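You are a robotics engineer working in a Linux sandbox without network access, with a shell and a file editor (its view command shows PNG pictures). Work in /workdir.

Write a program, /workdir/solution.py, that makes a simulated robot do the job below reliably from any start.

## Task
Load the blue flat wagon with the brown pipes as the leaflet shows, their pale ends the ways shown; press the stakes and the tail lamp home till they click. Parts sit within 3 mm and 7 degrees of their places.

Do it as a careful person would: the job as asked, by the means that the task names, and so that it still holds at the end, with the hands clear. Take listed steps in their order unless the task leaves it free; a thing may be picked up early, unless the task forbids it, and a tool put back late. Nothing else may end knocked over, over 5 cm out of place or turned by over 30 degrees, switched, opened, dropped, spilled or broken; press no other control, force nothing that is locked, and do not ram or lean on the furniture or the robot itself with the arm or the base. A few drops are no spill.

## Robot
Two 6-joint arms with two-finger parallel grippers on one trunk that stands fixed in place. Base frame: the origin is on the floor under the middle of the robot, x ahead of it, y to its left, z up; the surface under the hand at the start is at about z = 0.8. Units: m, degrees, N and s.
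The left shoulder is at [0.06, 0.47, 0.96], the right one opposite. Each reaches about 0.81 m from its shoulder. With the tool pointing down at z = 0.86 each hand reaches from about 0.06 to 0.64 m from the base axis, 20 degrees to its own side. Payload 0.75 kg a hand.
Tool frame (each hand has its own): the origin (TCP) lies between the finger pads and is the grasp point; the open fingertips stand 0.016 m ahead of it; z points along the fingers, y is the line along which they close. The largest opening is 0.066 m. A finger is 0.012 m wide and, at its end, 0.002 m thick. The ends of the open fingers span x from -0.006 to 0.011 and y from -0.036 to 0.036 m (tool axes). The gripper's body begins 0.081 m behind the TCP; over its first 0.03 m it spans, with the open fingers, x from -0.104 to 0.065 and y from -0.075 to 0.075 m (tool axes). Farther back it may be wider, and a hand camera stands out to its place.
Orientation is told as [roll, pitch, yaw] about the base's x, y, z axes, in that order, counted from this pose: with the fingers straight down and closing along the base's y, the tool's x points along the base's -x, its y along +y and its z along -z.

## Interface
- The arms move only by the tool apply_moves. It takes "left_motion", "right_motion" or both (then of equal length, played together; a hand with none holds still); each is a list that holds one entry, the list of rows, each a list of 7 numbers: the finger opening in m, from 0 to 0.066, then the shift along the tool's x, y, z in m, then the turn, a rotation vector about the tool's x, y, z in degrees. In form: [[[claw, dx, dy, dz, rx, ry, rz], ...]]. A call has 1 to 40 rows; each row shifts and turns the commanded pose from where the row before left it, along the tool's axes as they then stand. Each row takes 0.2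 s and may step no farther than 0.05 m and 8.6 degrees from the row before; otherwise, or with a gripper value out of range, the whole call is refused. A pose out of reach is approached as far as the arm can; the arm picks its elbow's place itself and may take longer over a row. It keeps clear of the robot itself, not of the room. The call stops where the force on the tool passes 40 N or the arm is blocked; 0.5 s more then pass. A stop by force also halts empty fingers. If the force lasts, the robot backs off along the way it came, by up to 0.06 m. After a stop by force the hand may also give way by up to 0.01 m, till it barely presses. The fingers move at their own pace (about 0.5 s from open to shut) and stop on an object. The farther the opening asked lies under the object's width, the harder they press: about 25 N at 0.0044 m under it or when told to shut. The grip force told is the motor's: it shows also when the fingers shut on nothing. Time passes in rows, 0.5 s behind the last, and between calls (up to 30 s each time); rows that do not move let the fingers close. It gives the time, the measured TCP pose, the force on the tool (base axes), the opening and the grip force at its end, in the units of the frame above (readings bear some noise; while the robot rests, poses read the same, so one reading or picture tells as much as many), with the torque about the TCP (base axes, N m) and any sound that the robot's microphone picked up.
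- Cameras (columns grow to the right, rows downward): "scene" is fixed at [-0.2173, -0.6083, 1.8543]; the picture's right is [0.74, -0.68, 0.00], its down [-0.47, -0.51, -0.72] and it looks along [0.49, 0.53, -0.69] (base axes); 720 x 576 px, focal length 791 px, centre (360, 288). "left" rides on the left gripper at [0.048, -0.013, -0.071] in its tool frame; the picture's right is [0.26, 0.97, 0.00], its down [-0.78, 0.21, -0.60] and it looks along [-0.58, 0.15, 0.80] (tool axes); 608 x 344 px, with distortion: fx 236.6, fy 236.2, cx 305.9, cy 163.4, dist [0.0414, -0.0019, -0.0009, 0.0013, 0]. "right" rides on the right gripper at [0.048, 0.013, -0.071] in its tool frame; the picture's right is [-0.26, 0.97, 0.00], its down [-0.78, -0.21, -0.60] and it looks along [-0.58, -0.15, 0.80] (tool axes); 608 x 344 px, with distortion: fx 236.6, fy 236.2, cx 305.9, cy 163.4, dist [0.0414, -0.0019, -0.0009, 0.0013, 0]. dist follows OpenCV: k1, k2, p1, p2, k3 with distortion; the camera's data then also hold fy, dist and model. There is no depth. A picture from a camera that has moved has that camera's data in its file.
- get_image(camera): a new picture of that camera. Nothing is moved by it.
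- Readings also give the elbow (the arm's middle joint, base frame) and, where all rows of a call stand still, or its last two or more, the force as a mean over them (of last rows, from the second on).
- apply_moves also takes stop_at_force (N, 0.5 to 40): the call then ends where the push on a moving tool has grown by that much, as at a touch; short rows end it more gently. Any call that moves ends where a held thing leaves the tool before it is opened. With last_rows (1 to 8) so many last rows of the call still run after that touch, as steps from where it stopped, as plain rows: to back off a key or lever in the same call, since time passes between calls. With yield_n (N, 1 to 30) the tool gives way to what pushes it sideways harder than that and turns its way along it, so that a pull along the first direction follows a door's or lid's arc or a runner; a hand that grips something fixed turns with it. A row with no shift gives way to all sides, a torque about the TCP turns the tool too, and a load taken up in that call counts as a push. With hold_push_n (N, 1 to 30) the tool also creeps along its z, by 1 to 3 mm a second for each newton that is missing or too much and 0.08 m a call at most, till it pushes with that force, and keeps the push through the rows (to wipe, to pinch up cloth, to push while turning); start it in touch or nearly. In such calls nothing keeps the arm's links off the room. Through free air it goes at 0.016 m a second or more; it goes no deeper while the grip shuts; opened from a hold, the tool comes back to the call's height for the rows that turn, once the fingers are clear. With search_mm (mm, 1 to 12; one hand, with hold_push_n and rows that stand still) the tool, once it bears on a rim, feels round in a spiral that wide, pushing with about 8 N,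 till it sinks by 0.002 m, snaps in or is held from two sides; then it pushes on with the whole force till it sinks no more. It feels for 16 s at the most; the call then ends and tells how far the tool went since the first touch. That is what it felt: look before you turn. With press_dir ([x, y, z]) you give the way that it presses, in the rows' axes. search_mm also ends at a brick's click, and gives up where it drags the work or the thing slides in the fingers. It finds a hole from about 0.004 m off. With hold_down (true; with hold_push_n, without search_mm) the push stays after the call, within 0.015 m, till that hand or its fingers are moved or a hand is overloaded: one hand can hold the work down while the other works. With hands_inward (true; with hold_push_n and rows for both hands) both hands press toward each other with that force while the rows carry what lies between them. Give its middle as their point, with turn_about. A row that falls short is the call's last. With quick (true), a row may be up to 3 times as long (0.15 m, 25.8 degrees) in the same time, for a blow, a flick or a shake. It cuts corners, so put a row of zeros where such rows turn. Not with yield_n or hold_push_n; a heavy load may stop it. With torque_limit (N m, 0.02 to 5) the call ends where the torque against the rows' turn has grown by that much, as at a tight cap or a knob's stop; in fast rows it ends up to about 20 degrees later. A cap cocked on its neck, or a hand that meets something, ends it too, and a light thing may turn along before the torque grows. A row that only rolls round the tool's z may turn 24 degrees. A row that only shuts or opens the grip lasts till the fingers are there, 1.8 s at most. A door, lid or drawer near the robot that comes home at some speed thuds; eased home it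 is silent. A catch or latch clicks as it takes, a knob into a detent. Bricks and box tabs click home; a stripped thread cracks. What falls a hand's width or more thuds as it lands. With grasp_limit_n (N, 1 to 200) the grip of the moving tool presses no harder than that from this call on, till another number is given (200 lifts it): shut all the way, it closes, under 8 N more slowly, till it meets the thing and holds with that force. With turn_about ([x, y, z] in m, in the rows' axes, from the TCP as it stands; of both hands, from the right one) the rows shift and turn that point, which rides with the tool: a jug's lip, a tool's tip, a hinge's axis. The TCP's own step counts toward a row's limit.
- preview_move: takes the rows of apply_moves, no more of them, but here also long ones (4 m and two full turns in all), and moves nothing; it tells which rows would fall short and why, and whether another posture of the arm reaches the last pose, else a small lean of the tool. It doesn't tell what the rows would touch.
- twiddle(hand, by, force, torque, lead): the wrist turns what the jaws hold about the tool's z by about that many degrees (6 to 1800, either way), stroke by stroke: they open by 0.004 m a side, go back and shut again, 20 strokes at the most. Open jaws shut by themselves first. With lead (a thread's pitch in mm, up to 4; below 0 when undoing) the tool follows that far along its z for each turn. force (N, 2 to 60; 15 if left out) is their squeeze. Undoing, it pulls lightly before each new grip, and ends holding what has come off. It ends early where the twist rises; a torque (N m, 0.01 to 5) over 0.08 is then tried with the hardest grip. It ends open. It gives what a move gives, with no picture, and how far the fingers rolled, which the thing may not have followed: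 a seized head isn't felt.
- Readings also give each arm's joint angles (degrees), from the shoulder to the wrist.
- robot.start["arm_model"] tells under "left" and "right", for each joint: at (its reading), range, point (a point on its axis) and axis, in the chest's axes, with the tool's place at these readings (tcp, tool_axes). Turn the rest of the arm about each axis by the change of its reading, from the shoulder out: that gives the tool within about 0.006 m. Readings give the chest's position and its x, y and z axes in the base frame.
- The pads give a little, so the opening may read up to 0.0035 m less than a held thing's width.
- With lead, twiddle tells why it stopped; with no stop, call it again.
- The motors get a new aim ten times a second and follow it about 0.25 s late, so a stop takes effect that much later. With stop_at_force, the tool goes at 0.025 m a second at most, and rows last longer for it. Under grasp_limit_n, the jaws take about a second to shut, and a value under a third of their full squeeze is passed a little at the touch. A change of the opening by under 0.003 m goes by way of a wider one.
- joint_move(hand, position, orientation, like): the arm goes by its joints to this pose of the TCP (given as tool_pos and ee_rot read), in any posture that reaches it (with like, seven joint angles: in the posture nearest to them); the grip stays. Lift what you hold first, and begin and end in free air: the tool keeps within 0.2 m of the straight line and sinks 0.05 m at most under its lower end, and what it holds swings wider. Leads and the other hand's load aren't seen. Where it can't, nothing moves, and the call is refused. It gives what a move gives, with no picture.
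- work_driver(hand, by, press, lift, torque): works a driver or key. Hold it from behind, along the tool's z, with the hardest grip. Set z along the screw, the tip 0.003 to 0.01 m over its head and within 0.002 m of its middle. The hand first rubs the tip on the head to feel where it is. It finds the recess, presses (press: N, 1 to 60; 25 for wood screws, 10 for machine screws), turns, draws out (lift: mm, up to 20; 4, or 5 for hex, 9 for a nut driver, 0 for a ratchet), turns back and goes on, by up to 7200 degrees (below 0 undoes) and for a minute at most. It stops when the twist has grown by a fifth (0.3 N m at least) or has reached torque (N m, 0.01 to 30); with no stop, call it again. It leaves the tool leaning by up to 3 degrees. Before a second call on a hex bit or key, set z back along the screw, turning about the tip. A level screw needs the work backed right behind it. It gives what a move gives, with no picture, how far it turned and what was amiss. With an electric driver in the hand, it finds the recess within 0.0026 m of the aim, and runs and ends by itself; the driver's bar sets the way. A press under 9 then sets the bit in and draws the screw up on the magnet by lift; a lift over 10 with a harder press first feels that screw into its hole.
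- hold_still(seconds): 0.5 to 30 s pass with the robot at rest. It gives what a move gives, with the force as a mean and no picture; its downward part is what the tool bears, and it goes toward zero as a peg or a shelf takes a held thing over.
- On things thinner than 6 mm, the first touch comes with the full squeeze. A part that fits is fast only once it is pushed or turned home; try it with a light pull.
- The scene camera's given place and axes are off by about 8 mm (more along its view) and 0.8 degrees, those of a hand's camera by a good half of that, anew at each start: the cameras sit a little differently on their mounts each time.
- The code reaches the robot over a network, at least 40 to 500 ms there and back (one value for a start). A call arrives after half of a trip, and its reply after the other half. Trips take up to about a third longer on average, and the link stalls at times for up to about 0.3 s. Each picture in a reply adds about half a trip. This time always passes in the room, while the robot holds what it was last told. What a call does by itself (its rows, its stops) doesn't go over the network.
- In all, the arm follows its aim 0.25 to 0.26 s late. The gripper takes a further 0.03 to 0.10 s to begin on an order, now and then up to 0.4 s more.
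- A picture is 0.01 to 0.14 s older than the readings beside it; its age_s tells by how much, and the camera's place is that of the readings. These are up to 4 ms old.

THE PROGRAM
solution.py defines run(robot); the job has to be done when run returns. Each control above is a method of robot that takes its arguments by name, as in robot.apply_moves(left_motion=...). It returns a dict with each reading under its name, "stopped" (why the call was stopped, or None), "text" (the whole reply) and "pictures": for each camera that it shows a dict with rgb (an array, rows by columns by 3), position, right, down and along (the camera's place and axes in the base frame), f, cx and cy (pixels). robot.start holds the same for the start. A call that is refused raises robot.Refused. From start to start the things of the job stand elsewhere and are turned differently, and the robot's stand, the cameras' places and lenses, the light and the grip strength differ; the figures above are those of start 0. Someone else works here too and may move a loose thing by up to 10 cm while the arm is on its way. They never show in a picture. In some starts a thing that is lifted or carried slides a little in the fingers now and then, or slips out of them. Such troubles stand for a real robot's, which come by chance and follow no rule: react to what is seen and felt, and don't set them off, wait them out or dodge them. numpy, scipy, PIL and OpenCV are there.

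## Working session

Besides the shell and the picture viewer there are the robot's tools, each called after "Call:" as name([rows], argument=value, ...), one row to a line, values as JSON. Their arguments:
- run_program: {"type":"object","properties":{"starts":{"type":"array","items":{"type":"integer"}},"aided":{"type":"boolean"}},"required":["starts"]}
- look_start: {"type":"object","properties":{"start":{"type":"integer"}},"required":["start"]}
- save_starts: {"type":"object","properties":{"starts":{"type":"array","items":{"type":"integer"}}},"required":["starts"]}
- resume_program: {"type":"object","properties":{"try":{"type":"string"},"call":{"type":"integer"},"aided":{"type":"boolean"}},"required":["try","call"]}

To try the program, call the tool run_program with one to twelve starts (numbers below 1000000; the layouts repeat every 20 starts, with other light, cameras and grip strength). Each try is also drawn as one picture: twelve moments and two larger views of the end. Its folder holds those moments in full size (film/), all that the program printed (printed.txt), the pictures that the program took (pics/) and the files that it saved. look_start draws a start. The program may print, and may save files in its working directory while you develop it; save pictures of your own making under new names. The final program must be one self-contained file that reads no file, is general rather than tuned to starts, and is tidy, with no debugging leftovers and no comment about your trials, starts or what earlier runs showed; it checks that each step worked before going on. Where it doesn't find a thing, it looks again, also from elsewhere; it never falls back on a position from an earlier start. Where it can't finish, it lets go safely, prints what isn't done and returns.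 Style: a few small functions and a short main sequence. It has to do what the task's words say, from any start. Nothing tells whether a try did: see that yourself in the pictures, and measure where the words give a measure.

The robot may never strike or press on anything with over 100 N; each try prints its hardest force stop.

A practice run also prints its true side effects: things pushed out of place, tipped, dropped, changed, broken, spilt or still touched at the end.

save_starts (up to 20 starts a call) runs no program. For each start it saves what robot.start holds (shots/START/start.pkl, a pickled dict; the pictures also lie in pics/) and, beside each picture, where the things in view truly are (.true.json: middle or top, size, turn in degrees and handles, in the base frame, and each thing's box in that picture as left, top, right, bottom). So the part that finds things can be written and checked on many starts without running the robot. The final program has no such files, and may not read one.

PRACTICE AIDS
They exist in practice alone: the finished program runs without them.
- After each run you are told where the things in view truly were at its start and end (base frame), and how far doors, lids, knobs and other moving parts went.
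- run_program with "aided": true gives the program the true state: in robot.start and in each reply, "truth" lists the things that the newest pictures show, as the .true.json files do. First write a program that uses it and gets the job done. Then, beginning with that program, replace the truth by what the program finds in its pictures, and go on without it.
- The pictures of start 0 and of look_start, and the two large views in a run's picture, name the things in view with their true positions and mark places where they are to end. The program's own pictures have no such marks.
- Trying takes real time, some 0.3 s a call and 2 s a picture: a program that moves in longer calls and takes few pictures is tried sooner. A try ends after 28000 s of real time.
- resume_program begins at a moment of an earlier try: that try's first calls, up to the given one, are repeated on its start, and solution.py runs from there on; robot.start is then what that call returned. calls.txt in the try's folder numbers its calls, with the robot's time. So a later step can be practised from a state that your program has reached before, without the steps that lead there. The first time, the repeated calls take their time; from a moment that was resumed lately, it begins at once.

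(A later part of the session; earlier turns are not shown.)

```bash
cd /workdir; cat src/a_geometry.py src/b_vision.py
```

```text
"""Loads the pipe wagon as its leaflet shows.

Lengths are in mm and angles in degrees. Poses are 4x4 matrices in the wagon's frame: the origin
is on the loading board under the wagon's middle, y runs along the wagon away from its lamp pin,
z is up. Each arm finds its own place and joint errors in that frame by looking at the wagon.
"""
import itertools
from dataclasses import dataclass

import cv2
import numpy as np
from scipy.ndimage import gaussian_filter1d
from scipy.spatial.transform import Rotation


class Setback(Exception):
    """A step did not work out."""


# ---------------------------------------------------------------- poses and solids

X, Y, Z = np.eye(3)


def shift(x=0.0, y=0.0, z=0.0):
    place = np.stack(np.broadcast_arrays(x, y, z), -1)
    pose = np.tile(np.eye(4), place.shape[:-1] + (1, 1))
    pose[..., :3, 3] = place
    return pose


def spin(axis, angle):
    angle = np.radians(angle)
    i, j = {"x": (1, 2), "y": (2, 0), "z": (0, 1)}[axis]
    pose = np.tile(np.eye(4), np.shape(angle) + (1, 1))
    pose[..., i, i] = pose[..., j, j] = np.cos(angle)
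    pose[..., j, i], pose[..., i, j] = np.sin(angle), -np.sin(angle)
    return pose


def twist(step):
    """The pose for a shift followed by a rotation vector."""
    step = np.array(step, float)
    pose = shift(step[..., 0], step[..., 1], step[..., 2])
    pose[..., :3, :3] = Rotation.from_rotvec(step[..., 3:], degrees=True).as_matrix()
    return pose


def untwist(pose):
    turn = Rotation.from_matrix(pose[..., :3, :3].copy()).as_rotvec(degrees=True)
    return np.concatenate([pose[..., :3, 3], turn], -1)


def inv(pose):
    return np.linalg.inv(pose)


def norm(vector):
    return np.linalg.norm(vector, axis=-1)


def unit(vector):
    return vector / (norm(vector)[..., None] + 1e-12)


def moved(pose, points):
    return points @ np.swapaxes(pose[..., :3, :3], -1, -2) + pose[..., None, :3, 3]


def combinations(*values):
    """One flat array for each argument; together they run through all combinations."""
    return [grid.ravel().astype(float) for grid in np.meshgrid(*values, indexing="ij")]


class Solid:
    """A box, or a cylinder about its z axis."""

    def __init__(self, pose, half, is_round=False):
        self.pose, self.half, self.is_round = pose, np.array(half, float), is_round
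        self.extent = np.abs(pose[:3, :3]) @ self.half

    def at(self, pose):
        return Solid(pose @ self.pose, self.half, self.is_round)

    def distance(self, points):
        local = np.abs((points - self.pose[:3, 3]) @ self.pose[:3, :3])
        if self.is_round:
            over = np.stack([norm(local[..., :2]), local[..., 2]], -1) - self.half[1:]
        else:
            over = local - self.half
        return norm(np.maximum(over, 0)) + np.minimum(over.max(-1), 0)


def box(*spans):
    spans = np.array(spans, float)
    return Solid(shift(*spans.mean(1)), np.abs(spans[:, 1] - spans[:, 0]) / 2)


def post(x, y, radius, low, high):
    return Solid(shift(x, y, (low + high) / 2), [radius, radius, (high - low) / 2], True)


def distance(points, solids, limit=40.0):
    """How far each point is from the nearest solid, up to a limit."""
    flat = points.reshape(-1, 3)
    result = np.full(len(flat), limit)
    x, y, z = np.ascontiguousarray(flat.T)
    for solid in solids:
        (cx, cy, cz), (rx, ry, rz) = solid.pose[:3, 3], solid.extent + limit
        near = np.flatnonzero((abs(z - cz) < rz) & (abs(y - cy) < ry) & (abs(x - cx) < rx))
        if len(near):
            result[near] = np.minimum(result[near], solid.distance(flat[near]))
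    return result.reshape(points.shape[:-1])


# ---------------------------------------------------------------- fitting outlines to pictures

# How an edge shows: weights on the relative rise of red, green and blue towards the inside of
# the thing, and whether it is a thin dark line instead of a step.
BLUE = (-2, 0, 2, 0)
RED = (1.4, -1.4, 0, 0)
YELLOW = (0.4, 0.9, -1.3, 0)
BROWN = (2.6, -2, -0.6, 0)
WOOD = (2.2, 0.6, -1.5, 0)
DARK = (-0.67, -0.67, -0.67, 0)
SEAM = (2.8, 2.8, 2.8, 1)
COARSE = (5, 4, 3, 2, 2, 1.5, 1.2, 1, 0.8, 0.8)
FINE = (2, 1.5, 1.2, 1, 0.8, 0.8)


def edge(points, along, inward, look):
    columns = (points, along, inward, look)
    return np.hstack([np.broadcast_to(c, (len(points), np.shape(c)[-1])) for c in columns])


def line(start, end, inward, look, count):
    start, end = np.array(start, float), np.array(end, float)
    points = start + (np.arange(count)[:, None] + 0.5) / count * (end - start)
    return edge(points, unit(end - start), inward, look)


def circle(centre, radius, look, count=20):
    out = spin("z", np.arange(count) * 360 / count)[:, :3, 0]
    return edge(centre + radius * out, np.cross(Z, out), -out, look)


class View:
    """A hand camera's picture, with the camera's pose and the pixels the fingers leave free."""

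    def __init__(self, picture, q, width):
        self.lens = {key: picture[key] for key in ("f", "fy", "cx", "cy", "dist")}
        self.rgb, self.q, self.width = picture["rgb"], q, width
        self.free = np.ones(self.rgb.shape[:2], np.float32)
        self.pose = np.eye(4)

    def logarithm(self):
        return np.log(cv2.GaussianBlur(self.rgb.astype(np.float32), (0, 0), 0.5) + 12)

    def project(self, points):
        local = (points - self.pose[:3, 3]) @ self.pose[:3, :3]
        depth = np.maximum(local[..., 2], 1.0)
        x, y = local[..., 0] / depth, local[..., 1] / depth
        k1, k2, p1, p2, _ = self.lens["dist"]
        square = np.minimum(x * x + y * y, 4)
        scale = 1 + k1 * square + k2 * square ** 2
        u = x * scale + 2 * p1 * x * y + p2 * (square + 2 * x * x)
        v = y * scale + 2 * p2 * x * y + p1 * (square + 2 * y * y)
        return np.stack([self.lens["cx"] + self.lens["f"] * u,
                         self.lens["cy"] + self.lens["fy"] * v], -1)

    def sees(self, points, solids=()):
        """Which points are in the picture and hidden neither by the fingers nor by solids."""
        seen = sample(self.free, self.project(points), cv2.BORDER_CONSTANT) > 0.99
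        if solids and seen.any():
            to_eye = self.pose[:3, 3] - points[seen]
            steps = np.r_[1.5, 3:100:3, 100:300:8]
            steps = np.minimum(steps, norm(to_eye)[:, None])[..., None]
            rays = points[seen][:, None] + steps * unit(to_eye)[:, None]
            seen[seen] = distance(rays, solids, 1.0).min(1) > -0.7
        return seen


def sample(image, pixels, border=cv2.BORDER_REPLICATE):
    flat = np.clip(pixels.reshape(-1, 2), -1e4, 1e4).astype(np.float32)
    grid = np.pad(flat, ((0, 512 - len(flat) % 512), (0, 0))).reshape(-1, 512, 2)
    values = cv2.remap(image, grid, None, cv2.INTER_LINEAR, borderMode=border)
    return values.reshape(-1, *image.shape[2:])[:len(flat)].reshape(pixels.shape[:-1] + image.shape[2:])


def trace(view, edges, pose):
    """Edge points in the picture: pixels, pixels per mm of shift, and the ways along and inward."""
    points = moved(pose, edges[:, :3])
    pixels = view.project(points)
    slope = np.stack([view.project(points + 0.01 * axis) - pixels for axis in pose[:3, :3].T], -1) * 100
    along = unit(np.einsum("nij,nj->ni", slope, edges[:, 3:6]))
    across = along[:, ::-1] * (-1, 1)
    return pixels, slope, along, across * np.sign(np.einsum("ni,nij,nj->n", across, slope, edges[:, 6:9]))[:, None]


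def match(view, edges, pose, blur, thinning):
    """For each edge point: how far off the picture shows it, how clearly, and its derivatives."""
    pixels, slope, along, across = trace(view, edges, pose)
    offsets = np.arange(-int(3 * blur) - 4, int(3 * blur) + 4.1, 0.5)
    is_step = 1 - edges[:, 12:]
    path = pixels[:, None] + (offsets + thinning * is_step)[..., None] * across[:, None]
    colours = np.mean([sample(view.rgb, path + k * along[:, None]) for k in (-1.2, 0, 1.2)], 0) + 12
    rise = np.where(is_step[..., None], 6 * gaussian_filter1d(colours, 1.5, 1, order=1),
                    11 * gaussian_filter1d(colours, 1.7, 1, order=2))
    level = gaussian_filter1d(colours, 1.5, 1)
    response = np.maximum(np.einsum("nmc,nc->nm", 2 * rise[:, 5:-5] / (level[:, :-10] + level[:, 10:]), edges[:, 9:12]), 0)
    before, here, after = response[:, :-2], response[:, 1:-1], response[:, 2:]
    is_peak = (here >= before) & (here > after)
    peaks = offsets[6:-6] + is_peak * 0.25 * (before - after) / np.minimum(before + after - 2 * here, -1e-9)
    votes = is_peak * np.minimum(here, 0.7) ** 2 * np.exp(-0.5 * (peaks / blur) ** 2)
    total = votes.sum(1)
    pull = np.einsum("ni,nij->nj", across, slope)
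    jacobian = np.hstack([pull, np.radians(np.cross(edges[:, :3], pull)), is_step])
    return (votes * peaks).sum(1) / (total + 1e-9), total / (total + 0.15), jacobian


class Fit:
    """Moves outlines onto pictures, from a guess that may be off by `spread` in its own axes.

    Blur makes things look a little fatter or thinner than they are; that is fitted too.
    """

    def __init__(self, sights, guess, spread, blurs=COARSE, start=None):
        prior = np.diag(1 / np.square([*spread, 0.4]))
        sights = [(view, edges) for view, edges in sights if len(edges)]
        self.pose = guess if start is None else start
        self.support, self.share, self.thinning, information = 0.0, 0.0, 0.0, 0.0
        for blur in blurs if sights else ():
            matches = [match(view, edges, self.pose, blur, self.thinning) for view, edges in sights]
            error, weight, jacobian = map(np.concatenate, zip(*matches))
            trust = weight / (1 + len(weight) / 25) / min(blur, 1) ** 2 * 4
            information = jacobian.T @ (jacobian * trust[:, None])
            drift = np.r_[untwist(inv(guess) @ self.pose), self.thinning]
            step = np.linalg.solve(information + prior, jacobian.T @ (trust * error) - prior @ drift)
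            self.pose, self.thinning = self.pose @ twist(step[:6]), np.clip(self.thinning + step[6], -1.2, 1.2)
            self.support, self.share = weight.sum(), weight.mean()
        self.covariance = np.linalg.inv(information + prior)[:6, :6]


class ColourMap:
    """How much each pixel of a view looks like each material, and how far its ray goes."""

    def __init__(self, view, tint, solids):
        self.view = view
        red, yellow = np.moveaxis(-np.diff(view.logarithm()) - tint, -1, 0)
        maps = {"yellow": np.clip((yellow - red - 0.18) / 0.2, 0, 1),
                "red": np.clip((red - yellow - 0.33) / 0.2, 0, 1)}
        maps["brown"] = np.clip((red - 0.7 * yellow - 0.06) / 0.08, 0, 1) * (1 - maps["red"])
        maps["wood"] = np.clip((red + yellow - 0.08) / 0.15, 0, 1) * np.clip(1 - sum(maps.values()), 0, 1)
        self.maps = {name: cv2.GaussianBlur(np.uint8(255 * image), (0, 0), 1) for name, image in maps.items()}
        lens, (rows, columns) = view.lens, view.free.shape
        matrix = np.array([(lens["f"], 0, lens["cx"]), (0, lens["fy"], lens["cy"]), (0, 0, 1)])
        pixels = np.stack(np.meshgrid(np.arange(1.5, columns, 4), np.arange(1.5, rows, 4)), -1)
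        flat = cv2.undistortPoints(pixels.reshape(-1, 1, 2), matrix, np.array(lens["dist"]))[:, 0]
        rays, depth = unit(np.c_[flat, np.ones(len(flat))]) @ view.pose[:3, :3].T, np.zeros(len(flat))
        for _ in range(24):
            depth += distance(view.pose[:3, 3] + depth[:, None] * rays, solids, 50.0)
        self.depth = view.free * cv2.resize(depth.reshape(pixels.shape[:2]).astype(np.float32), (columns, rows))

    def clearness(self, points, pixels):
        span = norm(points - self.view.pose[:3, 3])
        return (span < sample(self.depth, pixels) * 1.02) * np.minimum(200 / span, 1.2) ** 3

    def erase(self, centres, radii):
        sizes = self.view.lens["f"] * (radii + 1.5) / np.maximum((centres - self.view.pose[:3, 3]) @ self.view.pose[:3, 2], 50)
        for pixel, size in zip(np.clip(self.view.project(centres), -3e3, 3e3), sizes):
            for image in self.maps.values():
                cv2.circle(image, np.int32(pixel).tolist(), int(size) + 1, 0, -1)


def evidence(maps, colour, points):
    """How much points have a colour in the pictures that show them."""
    total, weights = 0.0, 0.06
    for colours in maps:
        pixels = colours.view.project(points)
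        weight = colours.clearness(points, pixels)
        total, weights = total + weight * sample(colours.maps[colour], pixels) / 255, weights + weight
    return total / weights
```

```bash
cd /workdir; cat src/c_arm.py src/d_scene.py
```

```text
# ---------------------------------------------------------------- the arms

UPPER_ARM, FOREARM, HAND = np.array([59.55, 0, 300]), 300.0, 199.7
JOINT_LOW = np.array([-170, -95, 27, -168, 8, -168])
JOINT_HIGH = np.array([170, 65, 165, 168, 120, 168])
WIDE_OPEN = 66.0
# A finger's section by its z in the tool frame: z, its two ends in x, its inner and outer face.
FINGER = np.array([(-62, -24, 32, 4, 24), (-30, -17, 22, 4, 19.5), (-12, -11, 14.5, 2.5, 14.1),
                   (16, -1.1, 8.4, 0, 2.3)])


def links(side, q):
    """The poses of elbow, wrist and tool, from the shoulder."""
    q = np.moveaxis(q, -1, 0)
    elbow = spin("z", side * q[0]) @ spin("y", q[1]) @ shift(*UPPER_ARM) @ spin("y", q[2] - 90)
    wrist = elbow @ shift(x=FOREARM) @ spin("x", side * q[3]) @ spin("y", q[4])
    return elbow, wrist, wrist @ spin("x", side * q[5]) @ spin("y", 90) @ shift(z=HAND)


def joints(side, tool):
    """The joint angles for a tool pose given from the shoulder; NaN where it is too far."""
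    x, y, z = np.moveaxis(tool[..., :3, 3] - HAND * tool[..., :3, 2], -1, 0)
    span, upper = np.sqrt(x * x + y * y + z * z), norm(UPPER_ARM)
    crank, heading = np.degrees(np.arctan2(UPPER_ARM[0], UPPER_ARM[2])), np.degrees(np.arctan2(y, x))
    with np.errstate(invalid="ignore"):
        lift = np.arccos((upper ** 2 + span ** 2 - FOREARM ** 2) / (2 * upper * span))
        bend = np.arccos((span ** 2 - upper ** 2 - FOREARM ** 2) / (2 * upper * FOREARM))
    lean, bend = np.degrees(np.arctan2(np.hypot(x, y), z) - lift) - crank, np.degrees(bend) + crank
    m = spin("y", 90 - lean - bend) @ spin("z", -heading) @ tool @ spin("y", -90)
    wrist = np.degrees([side * np.arctan2(m[..., 1, 0], -m[..., 2, 0]),
                        np.arccos(np.clip(m[..., 0, 0], -1, 1)),
                        side * np.arctan2(m[..., 0, 1], m[..., 0, 2])])
    return np.stack([side * heading, lean, bend, *wrist], -1)


def finger_section(z):
    return [np.interp(z, FINGER[:, 0], column) for column in FINGER.T[1:]]


def finger_outline(width):
    edges = []
    for s in (-1, 1):
        y = s * width / 2
        edges += [line((8.42, y + s * 2.3, 16), (14.15, y + s * 14.11, -12), -X, DARK, 24),
                  line((7.5, y, 16), (0, y, 16), s * Y, DARK, 10),
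                  line((-1.12, y, 16), (-15.45, y + s * 3.77, -25), X, DARK, 30)]
    return np.vstack(edges)


def hand_balls(side):
    """Balls that fill the shut hand: x, y, z, radius, and which way each goes as the hand opens."""
    balls = []
    for z in (15, 13, 10.5, 7, 2, -4, -11, -19, -28, -38, -49, -60):
        low, high, inner, outer = finger_section(z)
        r = (outer - inner) / 2
        for x in np.linspace(low + 0.8 * r, high - 0.8 * r, 3):
            balls += [(x, s * (inner + r), z, r, s) for s in (-1, 1)]
    balls += [(x, y, -92, 22, 0) for x in (-12, 16) for y in np.linspace(-60, 60, 6)]
    balls += [(55, 13 * side, -77, 17, 0), (45, 13 * side, -100, 20, 0)]
    balls += [(x, 0, z, 28, 0) for x in (-82, -55) for z in (-108, -128)]
    balls += [(0, 0, z, 39, 0) for z in (-130, -160, -190)]
    return np.array(balls)


class Joints:
    """Learns how far each joint rests from its aim, by its load and the way it last moved."""

    def __init__(self):
        self.gain = np.array([(0, 0, 0.33, 0), (2.6, 0, 0.35, 1.1), (3.4, 0, 0.4, 1.1),
                              (6, 0, 0.25, 2), (6, 0, 0.25, 2), (0, 0, 0.3, 0)])
        self.doubt = np.array([np.diag(np.square([s, 0.2, 0.12, s / 2])) for s in (0, 1, 1, 6, 6, 0)])

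    @staticmethod
    def terms(side, q, way):
        elbow, wrist, tool = links(side, q[..., None, :] + np.vstack([np.zeros(6), 0.01 * np.eye(6)]))
        height = 0.3 * elbow[..., 2, 3] + 0.4 * wrist[..., 2, 3] + 0.3 * tool[..., 2, 3]
        load = np.degrees(height[..., :1] - height[..., 1:]) / 10
        return np.stack([load, np.ones_like(load), -way + 0 * load, -way * abs(load)], -1)

    def lag(self, side, q, way):
        return (self.terms(side, q, way) * self.gain).sum(-1)

    def learn(self, side, q, way, lag):
        for j, terms in enumerate(self.terms(side, q, way)):
            doubt = self.doubt[j] + np.diag(np.square([0, 0.02, 0.015, 0]))
            gain = doubt @ terms / (terms @ doubt @ terms + 0.2 ** 2)
            if way[j]:
                self.gain[j] += gain * np.clip(lag[j] - terms @ self.gain[j], -1, 1)
                self.doubt[j] = doubt - np.outer(gain, terms @ doubt)


class Arm:
    """One arm with its camera, and what it has learnt about its own errors."""

    def __init__(self, robot, name):
        self.robot, self.name, self.side = robot, name, -1 if name == "left" else 1
        start = robot.start
        self.shoulder = np.round(1000 * np.array(start["chest position"])) + (60, -470 * self.side, 0)
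        self.read(start)
        self.aim, self.way, self.opening = None, np.zeros(6), WIDE_OPEN
        self.soft, self.balls, self.sightings = Joints(), hand_balls(self.side), []
        self.given_mount = inv(self.reading) @ self.told_camera(start["pictures"][name])
        self.mount = self.given_mount
        # The shoulder's place, the offsets of the joints and a small twist of the hand.
        self.errors = np.r_[self.shoulder - (0, 0, BOARD_HEIGHT), np.zeros(12)]
        self.load = None

    def read(self, reply):
        turn = Rotation.from_euler("xyz", reply[self.name + "_ee_rot"], degrees=True).as_matrix()
        self.reading = shift(*(1000 * np.array(reply[self.name + "_tool_pos"]) - self.shoulder))
        self.reading[:3, :3] = turn * (-1, 1, -1)
        self.q = joints(self.side, self.reading)
        self.width = 1000 * reply[self.name + "_width"]
        self.force = np.array(reply[self.name + "_contact_force"])
        self.reply = reply

    def told_camera(self, picture):
        pose = shift(*(1000 * np.array(picture["position"]) - self.shoulder))
        axes = np.array([picture["right"], picture["down"], picture["along"]]).T
        pose[:3, :3] = Rotation.from_matrix(axes).as_matrix()
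        return pose

    def tool(self, q=None, errors=None):
        q, errors = self.q if q is None else q, self.errors if errors is None else errors
        return shift(*errors[:3]) @ links(self.side, q + errors[3:9])[2] @ twist(errors[9:])

    def solve(self, tool):
        """The joint readings that put the tool at a pose; NaN where the arm cannot."""
        q = joints(self.side, shift(*-self.errors[:3]) @ tool @ inv(twist(self.errors[9:])))
        q = q - self.errors[3:9]
        return np.where(((q > JOINT_LOW) & (q < JOINT_HIGH)).all(-1, keepdims=True), q, np.nan)

    def body(self, q, opening):
        """Centres and radii of balls that fill hand and arm."""
        elbow, wrist, _ = links(self.side, q + self.errors[3:9])
        hand = moved(self.tool(q), self.balls[:, :3] + np.outer(self.balls[:, 4], Y) * opening / 2)
        forearm = moved(elbow, np.outer(np.linspace(0, FOREARM, 7), X))
        upper = elbow[..., None, :3, 3] * np.linspace(0.3, 0.85, 4)[:, None]
        limbs = np.concatenate([forearm, upper], -2) + self.errors[:3]
        return np.concatenate([hand, limbs], -2), np.r_[self.balls[:, 3], np.full(11, 42)]

    def take_command(self):
        """Gives the arm an aim that is known exactly, where it stands."""
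        self.aim = self.q - self.soft.lag(self.side, self.q, 0)
        pose = links(self.side, self.aim)[2]
        turn = Rotation.from_matrix(pose[:3, :3] * (-1, 1, -1)).as_euler("xyz", degrees=True)
        self.read(self.robot.joint_move(hand=self.name, orientation=turn.tolist(),
                                        position=((pose[:3, 3] + self.shoulder) / 1000).tolist()))

    def send(self, aims, **options):
        """Plays joint aims as rows; returns why the robot stopped early, if it did."""
        poses = links(self.side, np.vstack([self.aim, aims]))[2]
        rows = []
        for step in untwist(inv(poses[:-1]) @ poses[1:]):
            count = int(max(norm(step[:3]) / 49, norm(step[3:]) / 8.5)) + 1
            parts = twist(np.outer(np.arange(count + 1) / count, step))
            rows += [[self.opening / 1000, *(row[:3] / 1000), *row[3:]]
                     for row in untwist(inv(parts[:-1]) @ parts[1:])]
        for first in range(0, len(rows), 40):
            motion = {self.name + "_motion": [np.array(rows[first:first + 40]).tolist()]}
            self.read(self.robot.apply_moves(**motion, **options))
            if self.reply["stopped"]:
                self.aim, self.way = self.q, np.zeros(6)
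                return self.reply["stopped"]
        self.aim = aims[-1]
        return None

    def follow(self, path, touching=False, **options):
        """Moves along joint readings, one a row, aiming past the joints' sag and friction."""
        ways, last, way = [], self.q, np.zeros(6)
        for q in path:
            moving = abs(q - last) > 0.03
            way, last = np.where(moving, np.sign(q - last), way), np.where(moving, q, last)
            ways.append(way)
        stopped = self.send(path - self.soft.lag(self.side, path, np.array(ways)), **options)
        if not stopped and not touching:
            self.soft.learn(self.side, self.q, way, self.q - self.aim)
        note("follow", self.name, path[-1], way, self.q, self.aim, self.force, self.reply[self.name + "_ft_torque"], touching, stopped)  # DBG
        return stopped

    def look(self):
        picture = self.robot.get_image(camera=self.name)["pictures"][self.name]
        view = View(picture, joints(self.side, self.told_camera(picture) @ inv(self.given_mount)), self.width)
        self.locate(view)
        note("view", self.name, view)  # DBG
        return view

    def locate(self, view, fingers=(-1, 1)):
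        """Gives a picture its pose and masks the fingers in it."""
        view.pose = self.mount
        view.free[:] = 0
        view.free[3:-3, 3:-3] = 1
        for s in fingers:
            for levels in ((16, -12), (-12, -30), (-30, -45)):
                corners = [(x, s * (view.width / 2 + y), z) for z in levels for section in [finger_section(z)]
                           for x in section[:2] for y in section[2:]]
                hull = cv2.convexHull(np.clip(view.project(np.array(corners)), -3e3, 3e3).astype(np.int32))
                cv2.fillConvexPoly(view.free, hull, 0)
                cv2.polylines(view.free, [hull], True, 0, 6)
        view.pose = self.tool(view.q) @ self.mount

    def find_fingers(self, views):
        """Finds how the camera sits on the hand from the fingers, which stay dark in all pictures."""
        mean = np.mean([view.rgb for view in views], 0).astype(np.float32)
        view = View({**views[0].lens, "rgb": np.minimum(mean, 130) + 25}, None, WIDE_OPEN)
        view.pose = self.given_mount
        edges = finger_outline(WIDE_OPEN)
        light = cv2.GaussianBlur(np.clip((mean.max(2) - 35) / 35, 0, 1), (0, 0), 1)
        places = np.stack(combinations(*[np.arange(-18, 18.1, step) for step in (1, 1, 2)]), -1)
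        pixels, inward = view.project(edges[::2, :3] + places[:, None]), trace(view, edges[::2], np.eye(4))[3]
        contrast = sample(light, pixels - 3 * inward) - 2 * sample(light, pixels + 3 * inward)
        fit = Fit([(view, edges)], shift(*places[contrast.mean(1).argmax()]), (5, 5, 5, 0.4, 0.4, 0.4))
        note("fingers", self.name, untwist(fit.pose), fit.share)  # DBG
        if fit.share < 0.5:
            raise Setback(f"the {self.name} camera does not show the fingers")
        self.mount = inv(fit.pose) @ self.given_mount
        note("mount", self.name, self.mount)  # DBG

    def calibrate(self, view, fit):
        """Adds a sighting of the wagon and fits the arm's errors to all sightings."""
        floor = np.diag(np.square([0.25, 0.25, 0.25, 0.1, 0.1, 0.1]))
        whiten = np.linalg.cholesky(np.linalg.inv(fit.covariance + floor)).T
        self.sightings.append((view.q, inv(view.pose) @ fit.pose, whiten))
        q, wagon, whiten = map(np.array, zip(*self.sightings))
        usual = np.r_[self.errors[:2], self.shoulder[2] - BOARD_HEIGHT, np.zeros(12)]
        spread = np.r_[100, 100, 6, np.full(6, 2.5), np.full(3, 2.0), np.full(3, 0.5)]

        def misfit(errors):
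            return np.einsum("nij,nj->ni", whiten, untwist(self.tool(q, errors) @ self.mount @ wagon))

        for round_ in range(6):
            now = misfit(self.errors)
            weight = 1 / np.sqrt(1 + (round_ > 1) * np.square(now).sum(1, keepdims=True) / 25)
            slopes = [(weight * (misfit(self.errors + 0.01 * e) - now)).ravel() * 100 for e in np.eye(15)]
            system = np.vstack([np.transpose(slopes), np.diag(1 / spread)])
            wanted = np.r_[-(weight * now).ravel(), (usual - self.errors) / spread]
            self.errors = self.errors + np.linalg.lstsq(system, wanted, rcond=None)[0]
        self.locate(view)
        note("calibrated", self.name, self.errors, norm(now))  # DBG


# ---------------------------------------------------------------- the wagon and its surroundings

BOARD_HEIGHT = 814.0
DECK, SOCKET_TOP = 51.4, 63.0
SOCKETS = [(x, y) for x in (38, -38) for y in (-42, 42)]
PIN = (0, -99)
BOARD = ((-188, 99), (-314, 560))
CRADLES = [(-162 + 47 * number, -224) for number in range(6)]
LEAFLET = Solid(shift(-19, 342, 128) @ spin("y", 30) @ shift(x=2), (4, 213, 151))
WAGON = [box((-44.5, 44.5), (-111, 111), (36, DECK)), box((-36, 36), (-124, 124), (0, 46)),
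         *[post(x, y, 7, DECK, SOCKET_TOP) for x, y in SOCKETS],
         *[box((-32, 32), (y - 6, y + 6), (DECK, 57)) for y in (-42, 42)],
         *[box((-7, 7), (y - 6, y + 6), (DECK, 63)) for y in (-42, 42)],
         post(*PIN, 2, DECK, 63)]
FIXTURES = [box((-230, 900), (-900, 900), (-100, 0)),
            LEAFLET, box((10, 130), (135, 550), (0, 160)),
            *[box((s * 44, s * 57), (-21, 21), (0, 48)) for s in (-1, 1)],
            *[box((-34, 34), (s * 124, s * 134), (0, 52)) for s in (-1, 1)],
            *[box((x - 13, x + 13), (y + d - 4, y + d + 4), (0, 10)) for x, y in CRADLES for d in (-42, 42)],
            post(121, -231, 9, 0, 205), box((110, 130), (-300, -215), (170, 205)),
            box((100, 128), (-240, -162), (0, 6)), box((110, 135), (-215, -160), (0, 65)),
            box((-115, 5), (-480, -338), (0, 75)),
            box((160, 230), (-110, 150), (0, 110))]


def wagon_outline():
    edges = [circle((*PIN, 52.2), 8, RED)]
    for s in (-1, 1):
        for low, high in ((-105, -55), (-30, 30), (55, 105)):
            edges += [line((s * 41.4, low, DECK), (s * 41.4, high, DECK), s * X, BLUE, 12),
                      line((s * 44.5, low, DECK), (s * 44.5, high, DECK), -s * X, BLUE, 12)]
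        edges += [line((-40, s * 108, DECK), (40, s * 108, DECK), s * Y, BLUE, 18),
                  line((-40, s * 111, DECK), (40, s * 111, DECK), -s * Y, BLUE, 18)]
    for x, y in SOCKETS:
        edges += [circle((x, y, SOCKET_TOP), 4.2, DARK), circle((x, y, SOCKET_TOP), 7.5, BLUE)]
    edges += [line((-40, y, DECK), (40, y, DECK), Y, SEAM, 12) for y in range(-100, 101, 10)
              if abs(y) != 40]
    return np.vstack(edges)


WAGON_OUTLINE = wagon_outline()


def fit_wagon(view, solids, spread, guess=np.eye(4), blurs=COARSE, stakes=()):
    points = moved(guess, WAGON_OUTLINE[:, :3])
    steep = unit(view.pose[:3, 3] - points)[:, 2] > 0.25
    edges = [WAGON_OUTLINE[steep & view.sees(points, [solid.at(guess) for solid in solids])]]
    edges += [stake.edges(view, solids, np.eye(4))[0] for stake in stakes]
    return Fit([(view, np.vstack(edges))], guess, spread, blurs)


def search_wagon(view, centre, reach):
    """Fits the wagon, which may be anywhere within `reach` of a point."""
    colour = view.logarithm()
    colour -= np.median(colour[view.free > 0], 0)
    lit = view.free * (view.rgb.max(2) > 35)
    blue = cv2.GaussianBlur(np.clip((colour[..., 2] - colour[..., 0] - 0.15) / 0.3, 0, 1) * lit, (0, 0), 1.5)
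    red = cv2.GaussianBlur(np.clip((colour[..., 0] - colour[..., 1] - 0.4) / 0.3, 0, 1) * lit, (0, 0), 1.5)
    frame = [(x, y, 59) for x in range(-40, 41, 10) for y in (-42, 42)]
    frame += [(x, y, DECK) for x in (-43, 43) for y in range(-100, 101, 25)]
    frame += [(x, y, DECK) for x in (-30, 0, 30) for y in (-110, 110)]
    planks = [(x, y, DECK) for x in (-25, 0, 25) for y in (-90, -65, -20, 0, 20, 65, 90)]
    span = np.arange(-reach, reach + 1, 6)
    x, y, z, yaw = combinations(centre[0] + span, centre[1] + span, (-20, 0, 20), np.arange(-12, 13, 4))
    poses = shift(x, y, z) @ spin("z", yaw)
    poses = poses[sample(blue, view.project(moved(poses, np.array(frame[6:12])))).mean(1) > 0.15]
    if not len(poses):
        return None
    score = sum(weight * sample(image, view.project(moved(poses, np.array(points))), cv2.BORDER_CONSTANT).mean(1)
                for image, points, weight in ((blue, frame, 1), (blue, planks, -1), (red, [(*PIN, 53)], 0.15)))
    fits = []
    for guess in poses[np.argsort(-score)[:6]]:
        for tilt in ((0, 0), (5, 0), (-5, 0), (0, 5), (0, -5)):
            fit = fit_wagon(view, (), (20, 20, 20, 5, 5, 5), guess @ shift(z=DECK) @ twist((0, 0, 0, *tilt, 0)) @ shift(z=-DECK))
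            fits.append(fit_wagon(view, (), (20, 20, 20, 5, 5, 5), fit.pose, FINE))
    best = max(fits, key=lambda fit: fit.support * fit.share)
    note("search", untwist(best.pose), best.support, best.share, score.max())  # DBG
    return best if best.support > 60 and best.share > 0.35 else None
```

```bash
cd /workdir; cat src/e_parts.py src/f_motion.py
```

```text
# ---------------------------------------------------------------- the parts (long axis: x)

UPRIGHT = spin("y", -90)
ROLLS, HALF_TURN = spin("x", np.arange(0, 360, 12)), spin("z", np.array([0, 180]))
# The top of half a saddle, as x and z from its middle: hump, groove and shoulder.
SADDLE_TOP = np.array([(0, 6), (5, 6), (19, -1.5), (31, 4.5)])
SADDLE_SIDE, RING_TOP, RING_RADIUS, RING_HOLE = 6.6, 3.0, 7.4, 4.35


def rod(radius, start, end):
    return post(0, 0, radius, start, end).at(spin("y", 90))


def rod_outline(eye, radius, start, end, look, ends=(-1, 1), spacing=3.0):
    """The silhouette of a cylinder round the x axis."""
    facing = np.degrees(np.arctan2(eye[2], eye[1]))
    grazing = np.degrees(np.arccos(min(radius / (norm(eye[1:]) + 1e-9), 1)))
    edges = [line(start * X + radius * out, end * X + radius * out, -out, look, int((end - start) / spacing))
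             for out in spin("x", facing + np.array([-grazing, grazing]))[:, :3, 1]]
    for side in ends:
        out = spin("x", np.arange(0, 360, 15))[:, :3, 1]
        rim = (start if side < 0 else end) * X + radius * out
        on_silhouette = (((eye - rim) * out).sum(1) > 0) != (side * (eye - rim)[:, 0] > 0)
        edges.append(edge(rim, np.cross(X, out), -out - side * X, look)[on_silhouette])
    return np.vstack(edges)


def stake_outline(eye):
    return np.vstack([rod_outline(eye, 3.7, -39, 39, YELLOW, (), 2),
                      rod_outline(eye, 3.4, -39.8, 39.8, YELLOW, spacing=100)])


def pipe_outline(eye):
    return np.vstack([rod_outline(eye, 10.45, -75, 60, BROWN, (-1,), 4),
                      rod_outline(eye, 12.6, 62, 75, WOOD, (1,))])


def lamp_outline(eye):
    return np.vstack([rod_outline(eye, 6.7, -12, -5, RED, spacing=1.5),
                      rod_outline(eye, 6.7, 4, 9, RED, spacing=1.5)])


def saddle_outline(eye):
    edges = []
    for end, s in itertools.product((-1, 1), repeat=2):
        profile = SADDLE_TOP if s * eye[1] < SADDLE_SIDE else [(0, -6), (31, -6)]
        edges += [line((end * x0, SADDLE_SIDE * s, z0), (end * x1, SADDLE_SIDE * s, z1), -s * Y, WOOD,
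                       int((x1 - x0) / 2.4)) for (x0, z0), (x1, z1) in zip(profile, profile[1:])]
    for x in (-38, 38):
        rim = circle((x, 0, RING_TOP), RING_RADIUS, WOOD, 24)
        rim[((eye - rim[:, :3]) * rim[:, 6:9]).sum(1) < 0, 2] = -6
        edges += [rim[abs(rim[:, 0]) > 34], circle((x, 0, RING_TOP - 0.6), RING_HOLE, np.negative(WOOD), 24)]
    return np.vstack(edges)


def marks(colour, weight, xs, ys=0, zs=0):
    """Points of a part that have a colour, or with a weight below zero have not."""
    return colour, weight, np.stack(combinations(xs, ys, zs), -1)


def balls(xs, radius):
    return np.stack(combinations(xs, 0, 0, radius), -1)


def holds(places, leans, depths):
    """Poses of a part in the tool frame, with one of its places between the pads."""
    place, lean, depth = combinations(places, leans, depths)
    return shift(3.5, 0, depth) @ spin("y", lean) @ shift(x=-place)


@dataclass(eq=False)
class Kind:
    name: str
    count: int
    width: float
    solids: list
    balls: np.ndarray
    outline: object
    colours: list
    rests: list          # how it stands or lies on a level place, the usual way first
    turns: np.ndarray    # the turns that leave it as it is
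    holds: np.ndarray


STAKE = Kind("stake", 4, 8, [rod(4, -40, 40)], balls(np.linspace(-36, 36, 13), 4), stake_outline,
             [marks("yellow", 1, range(-24, 37, 10)), marks("yellow", -0.5, (-10, 20), (-9, 9))],
             [shift(z=40) @ UPRIGHT, shift(z=4)], (HALF_TURN[:, None] @ ROLLS).reshape(-1, 4, 4),
             holds((0, 14, 28), np.arange(34, 147, 7), (8, 14)))
PIPE = Kind("pipe", 6, 21, [rod(10.5, -75, 62), rod(12.7, 62, 75)],
            np.vstack([balls(np.linspace(-66, 54, 13), 10.5), balls(65, 13)]), pipe_outline,
            [marks("brown", 0.8, range(-68, 58, 18), (-5, 5)), marks("brown", -0.5, (-55, -20, 20, 50), (-18, 18)),
             marks("brown", -0.3, (-84, 71)), marks("wood", 0.2, 69, (-6, 0, 6)), marks("wood", -0.15, -82, (-6, 0, 6))],
            [shift(z=16), shift(z=11.5)], ROLLS,
            holds((-66, -58, -25, 0, 25, 50), np.r_[-60:61:10, 120:241:10], 8))
SADDLE = Kind("saddle", 4, 14, [box((-31, 31), (-7, 7), (-6, -1.5)), box((-9, 9), (-7, 7), (-6, 4)),
                                *[post(x, 0, 7, -6, RING_TOP) for x in (-38, 38)]],
              balls(np.linspace(-39, 39, 11), 6), saddle_outline,
              [marks("wood", 0.8, range(-28, 29, 8), (-3, 3), 1), marks("wood", 0.2, (-38, 38), (-5.5, 5.5), 1),
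               marks("wood", -0.6, (-30, -10, 10, 30), (-14, 14)), marks("wood", -0.3, (-52, 52))],
              [shift(z=6)], HALF_TURN, holds(0, np.arange(120, 241, 5), (11.5, 13, 14.5)))
LAMP = Kind("lamp", 1, 14, [rod(7, -12, 9), rod(3, 9, 12)], balls((-5, 4), 7), lamp_outline,
            [marks("red", 1, (7, 9), (-3, 3), (-3, 3)), marks("red", -0.6, 8, (-13, 13), (-13, 13))],
            [shift(z=12) @ UPRIGHT, shift(z=7)], ROLLS, holds(3, np.arange(34, 147, 7), (9, 12)))
KINDS = (STAKE, PIPE, SADDLE, LAMP)


@dataclass(eq=False)
class Part:
    kind: Kind
    pose: np.ndarray

    def solids(self):
        return [solid.at(self.pose) for solid in self.kind.solids]

    def balls(self):
        return np.c_[moved(self.pose, self.kind.balls[:, :3]), self.kind.balls[:, 3]]

    def edges(self, view, solids, frame):
        """Its outline as a view shows it, in the axes of a frame, and the share that is not hidden."""
        edges = self.kind.outline((inv(self.pose) @ view.pose)[:3, 3])
        seen = view.sees(moved(self.pose, edges[:, :3]), solids + self.solids())
        edges, inside = edges[seen], inv(frame) @ self.pose
        edges[:, :3] = moved(inside, edges[:, :3])
        edges[:, 3:9] = (edges[:, 3:9].reshape(-1, 3) @ inside[:3, :3].T).reshape(-1, 6)
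        return edges, seen.mean()


def fit_part(views, part, frame, spread, solids, blurs=COARSE):
    """Fits a part whose pose is as doubtful as `spread` in the axes of `frame`."""
    inside, pose = inv(frame) @ part.pose, frame
    for schedule in (blurs, FINE):
        edges, seen = zip(*[Part(part.kind, pose @ inside).edges(view, solids, pose) for view in views])
        fit = Fit(zip(views, edges), frame, spread, schedule, pose)
        pose = fit.pose
    fit.pose, fit.seen = pose @ inside, max(seen)
    return fit


def likeness(maps, kind, poses):
    return sum(weight * evidence(maps, colour, moved(poses, points)).mean(-1)
               for colour, weight, points in kind.colours)


def board_tint(views):
    """The board's colour in one camera, from its brightest and greyest pixels."""
    points = np.stack(combinations(*[np.arange(*span, 8) for span in BOARD], 0), -1)
    colour = np.vstack([sample(view.logarithm(), view.project(points[view.sees(points, WAGON + [LEAFLET])]))
                        for view in views])
    tint = -np.diff(colour[colour.sum(1) > np.median(colour.sum(1))], axis=1)
    return np.median(tint[tint.sum(1) < np.percentile(tint.sum(1), 60)], 0)


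def candidates(maps, kind, ground):
    """Poses on points of the ground where the colours suit a kind of part, and a bonus for usual ones."""
    colour, _, points = kind.colours[0]
    poses, bonus = [], []
    for rest in kind.rests:
        places = ground[evidence(maps, colour, ground + moved(rest, points).mean(0) * Z) > 0.3]
        yaws = np.zeros(1) if rest[2, 0] > 0.5 else np.arange(0, 180 if kind is SADDLE else 360, 5)
        found = (shift(*places.T)[:, None] @ spin("z", yaws) @ rest).reshape(-1, 4, 4)
        for point in points[[2, -3]]:
            found = found[evidence(maps, colour, moved(found, point[None])[:, 0]) > 0.15]
        poses.append(found)
        bonus.append(np.full(len(found), 0.15 * (rest[2, 0] > 0.5)))
    return np.concatenate(poses), np.concatenate(bonus)


def search_parts(maps, kind, count, ground, solids):
    """Up to `count` parts of a kind that stand or lie on the given ground."""
    (poses, bonus), parts = candidates(maps, kind, ground), []
    for _ in range(count + 4):
        scores = likeness(maps, kind, poses) + bonus
        poses, bonus, scores = (values[scores > 0.4] for values in (poses, bonus, scores))
        if len(parts) == count or not len(poses):
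            break
        part = Part(kind, poses[scores.argmax()])
        centres = part.balls()[:, :3]
        best = sorted(maps, key=lambda colours: -colours.clearness(centres, colours.view.project(centres)).sum())
        fit = fit_part([colours.view for colours in best[:3]], part, shift(*part.pose[:3, 3]),
                       (4, 4, 1, 0.5, 0.5, 5), solids + [solid for other in parts for solid in other.solids()])
        note("found", kind.name, fit.pose[:3, 3], fit.pose[:3, 0], scores.max(), fit.share, fit.seen)  # DBG
        if fit.share > 0.3:
            part.pose = fit.pose
            parts.append(part)
            for colours in maps:
                colours.erase(part.balls()[:, :3], part.balls()[:, 3])
        apart = distance(poses[:, :3, 3], part.solids()) > 5
        poses, bonus = poses[apart], bonus[apart]
    return parts

# ---------------------------------------------------------------- moving among things

def clearance(arm, q, solids):
    """The least gap between solids and the arm with what it holds."""
    centres, radii = arm.body(q, max(arm.opening, arm.width))
    if arm.load:
        load = arm.load.balls()
        centres = np.concatenate([centres, moved(arm.tool(q), load[:, :3])], -2)
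        radii = np.r_[radii, load[:, 3]]
    return np.minimum((distance(centres, solids, 70.0) - radii).min(-1), 28)


def between(arm, start, end, step=5.0):
    """Joint readings on the way to `end`, so close that no part of the hand skips a step."""
    tools = arm.tool(np.linspace(start, end, 6))
    change = untwist(inv(tools[:-1]) @ tools[1:])
    length = (norm(change[:, :3]) + 2.5 * norm(change[:, 3:])).sum()
    return np.linspace(start, end, int(length / step) + 2)[1:]


def straight(arm, start, end, step=4.0):
    """Joint readings that take the tool along a straight line."""
    change = untwist(inv(start) @ end)
    count = int((norm(change[:3]) + 2 * norm(change[3:])) / step) + 1
    return arm.solve(start @ twist(np.outer(np.arange(1, count + 1) / count, change)))


def route(arm, goal, solids, margin):
    """A way to joint readings, over the top of what is in the way, and the gaps along it."""
    ends = np.array([arm.q, goal])
    end_gaps, end_places = clearance(arm, ends, solids) - 1.5, arm.tool(ends)[:, :3, 3]

    def lack(start, end):
        path = between(arm, start, end)
        from_ends = norm(arm.tool(path)[:, None, :3, 3] - end_places)
        wanted = np.minimum(margin, (end_gaps + 0.15 * from_ends).min(1))
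        return max((wanted - clearance(arm, path, solids)).max(), 0)

    def ways_out(q):
        tool = arm.tool(q)
        inward = unit((arm.errors[:3] - tool[:3, 3]) * (1, 1, 0))
        vias = [arm.solve(shift(*(length * unit(Z + aside))) @ tool)
                for length in (30, 65, 110, 170) for aside in (0 * X, 0.6 * inward, -0.6 * X)]
        return [(q, 0)] + [(via, lack(q, via)) for via in vias if not np.isnan(via[0])]

    least, best = margin / 2, None
    for (first, out), (second, into) in sorted(itertools.product(ways_out(arm.q), ways_out(goal)), key=lambda pair: norm(
            np.diff([arm.q, pair[0][0], pair[1][0], goal], axis=0)).sum()):
        if max(out, into) < least and max(out, into, middle := lack(first, second)) < least:
            least, best = max(out, into, middle), (arm.q, first, second, goal)
    if best is None:
        raise Setback("there is no free way")
    path = np.vstack([between(arm, start, end) for start, end in zip(best, best[1:])])
    return path, clearance(arm, path, solids)


def travel(arm, goal, solids, margin=16.0):
    """Moves to joint readings, slowly where things are near."""
    if np.isnan(goal[0]):
        raise Setback("the place is out of reach")
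    path, gaps = route(arm, goal, solids, margin)
    rows, index = [], 0
    while index < len(path) - 1:
        ahead = gaps[max(index - 4, 0):index + 10].min()
        index += int(np.clip(min(ahead / 4, (len(path) - index) / 2), 1, 7))
        rows.append(path[min(index, len(path) - 1)])
    return arm.follow(np.array(rows))


def viewpoints(arm, target, ranges, solids, margin=16.0):
    """Joint readings from which the camera has a point in the clear part of its picture."""
    length, heading, tilt, roll = combinations(ranges, np.arange(0, 360, 30), (4, 16, 28, 40, 52), np.arange(0, 360, 20))
    eye = arm.mount[:3, 3]
    sight = shift(*eye) @ spin("z", 15 * arm.side) @ spin("y", -20)
    tool = (shift(*target) @ spin("z", heading) @ spin("y", 180 - tilt) @ spin("z", roll)
            @ shift(z=-length) @ inv(sight))
    q = arm.solve(tool)
    usable = ~np.isnan(q[:, 0]) & (abs(q[:, 3]) < 70) & (abs(q[:, 5]) < 150) & (q[:, 4] > 20) & (q[:, 2] > 32)
    q, tilt = q[usable], tilt[usable]
    free = clearance(arm, q, solids) >= margin
    return q[free], tilt[free]


def look_at(arm, target, length, solids, margin=16.0):
    """A picture of a point, taken from about `length` away and as steeply as the arm can."""
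    q, tilt = viewpoints(arm, target, length, solids, margin)
    if not len(q):
        return None
    travel(arm, q[np.argmin(tilt + 0.1 * norm(q - arm.q) + 0.1 * abs(q[:, 3]))], solids, margin)
    return arm.look()


def rest(arm, solids):
    """Draws the arm back to its own side."""
    goal = joints(arm.side, shift(210, 70 * arm.side, 130) @ spin("y", 180))
    if norm(goal - arm.q) > 5:
        travel(arm, goal, solids)


def find_wagon(arm, other):
    """The arm's first sighting of the wagon, from where it starts or from further places."""
    views = []
    known = other.errors[:2] - other.shoulder[:2] if other.sightings else None
    for x, y, lean in ((None, None, None), (270, 100, 15), (270, 40, 25), (300, 160, 0), (250, -20, 10)):
        if x is not None:
            goal = joints(arm.side, shift(*((x, y - 130 * (arm.side + 1) / 2, 1080) - arm.shoulder)) @ spin("y", 180 - lean))
            arm.follow(between(arm, arm.q, goal, 25))
        views.append(arm.look())
        if len(views) < 2:
            continue
        arm.find_fingers(views)
        for view in views[::-1]:
            arm.locate(view)
            fit = search_wagon(view, (500, 100), 250) if known is None else search_wagon(view, -known, 70)
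            if fit:
                arm.errors[:2] -= fit.pose[:2, 3]
                seen = inv(view.pose) @ fit.pose
                arm.locate(view)
                fit.pose = view.pose @ seen
                arm.calibrate(view, fit)
                return views
    raise Setback(f"the {arm.name} camera does not find the wagon")


def calibrate(arm, views, solids, count):
    """Looks at the wagon from postures as unlike as can be; returns the pictures."""
    for number in range(count):
        ranges = (300,) if number == 0 else (220, 280) if number < 3 else (150, 200, 260)
        q, tilt = viewpoints(arm, (0, -15, DECK), ranges, solids, 27 if number < 3 else 20)
        if not len(q):
            continue
        used = np.array([sighting[0] for sighting in arm.sightings])
        novelty = norm((q[:, None] - used) * (3, 1.5, 1, 1, 1, 0.6)).min(1)
        choice = np.argmax(np.minimum(novelty, 25 + 20 * number) - 0.8 * tilt - 0.1 * norm(q - arm.q))
        travel(arm, q[choice], solids, 20)
        view = arm.look()
        views.append(view)
        fit = search_wagon(view, (0, 0), 36) if number < 3 else fit_wagon(view, WAGON, (5, 5, 5, 2, 2, 2))
        if fit:
            fit = fit_wagon(view, WAGON + [LEAFLET], (20, 20, 20, 5, 5, 5), fit.pose, FINE)
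            note("wagon", untwist(fit.pose), fit.support, fit.share)  # DBG
            if fit.support > 60 and fit.share > 0.35:
                arm.calibrate(view, fit)
    return views
```

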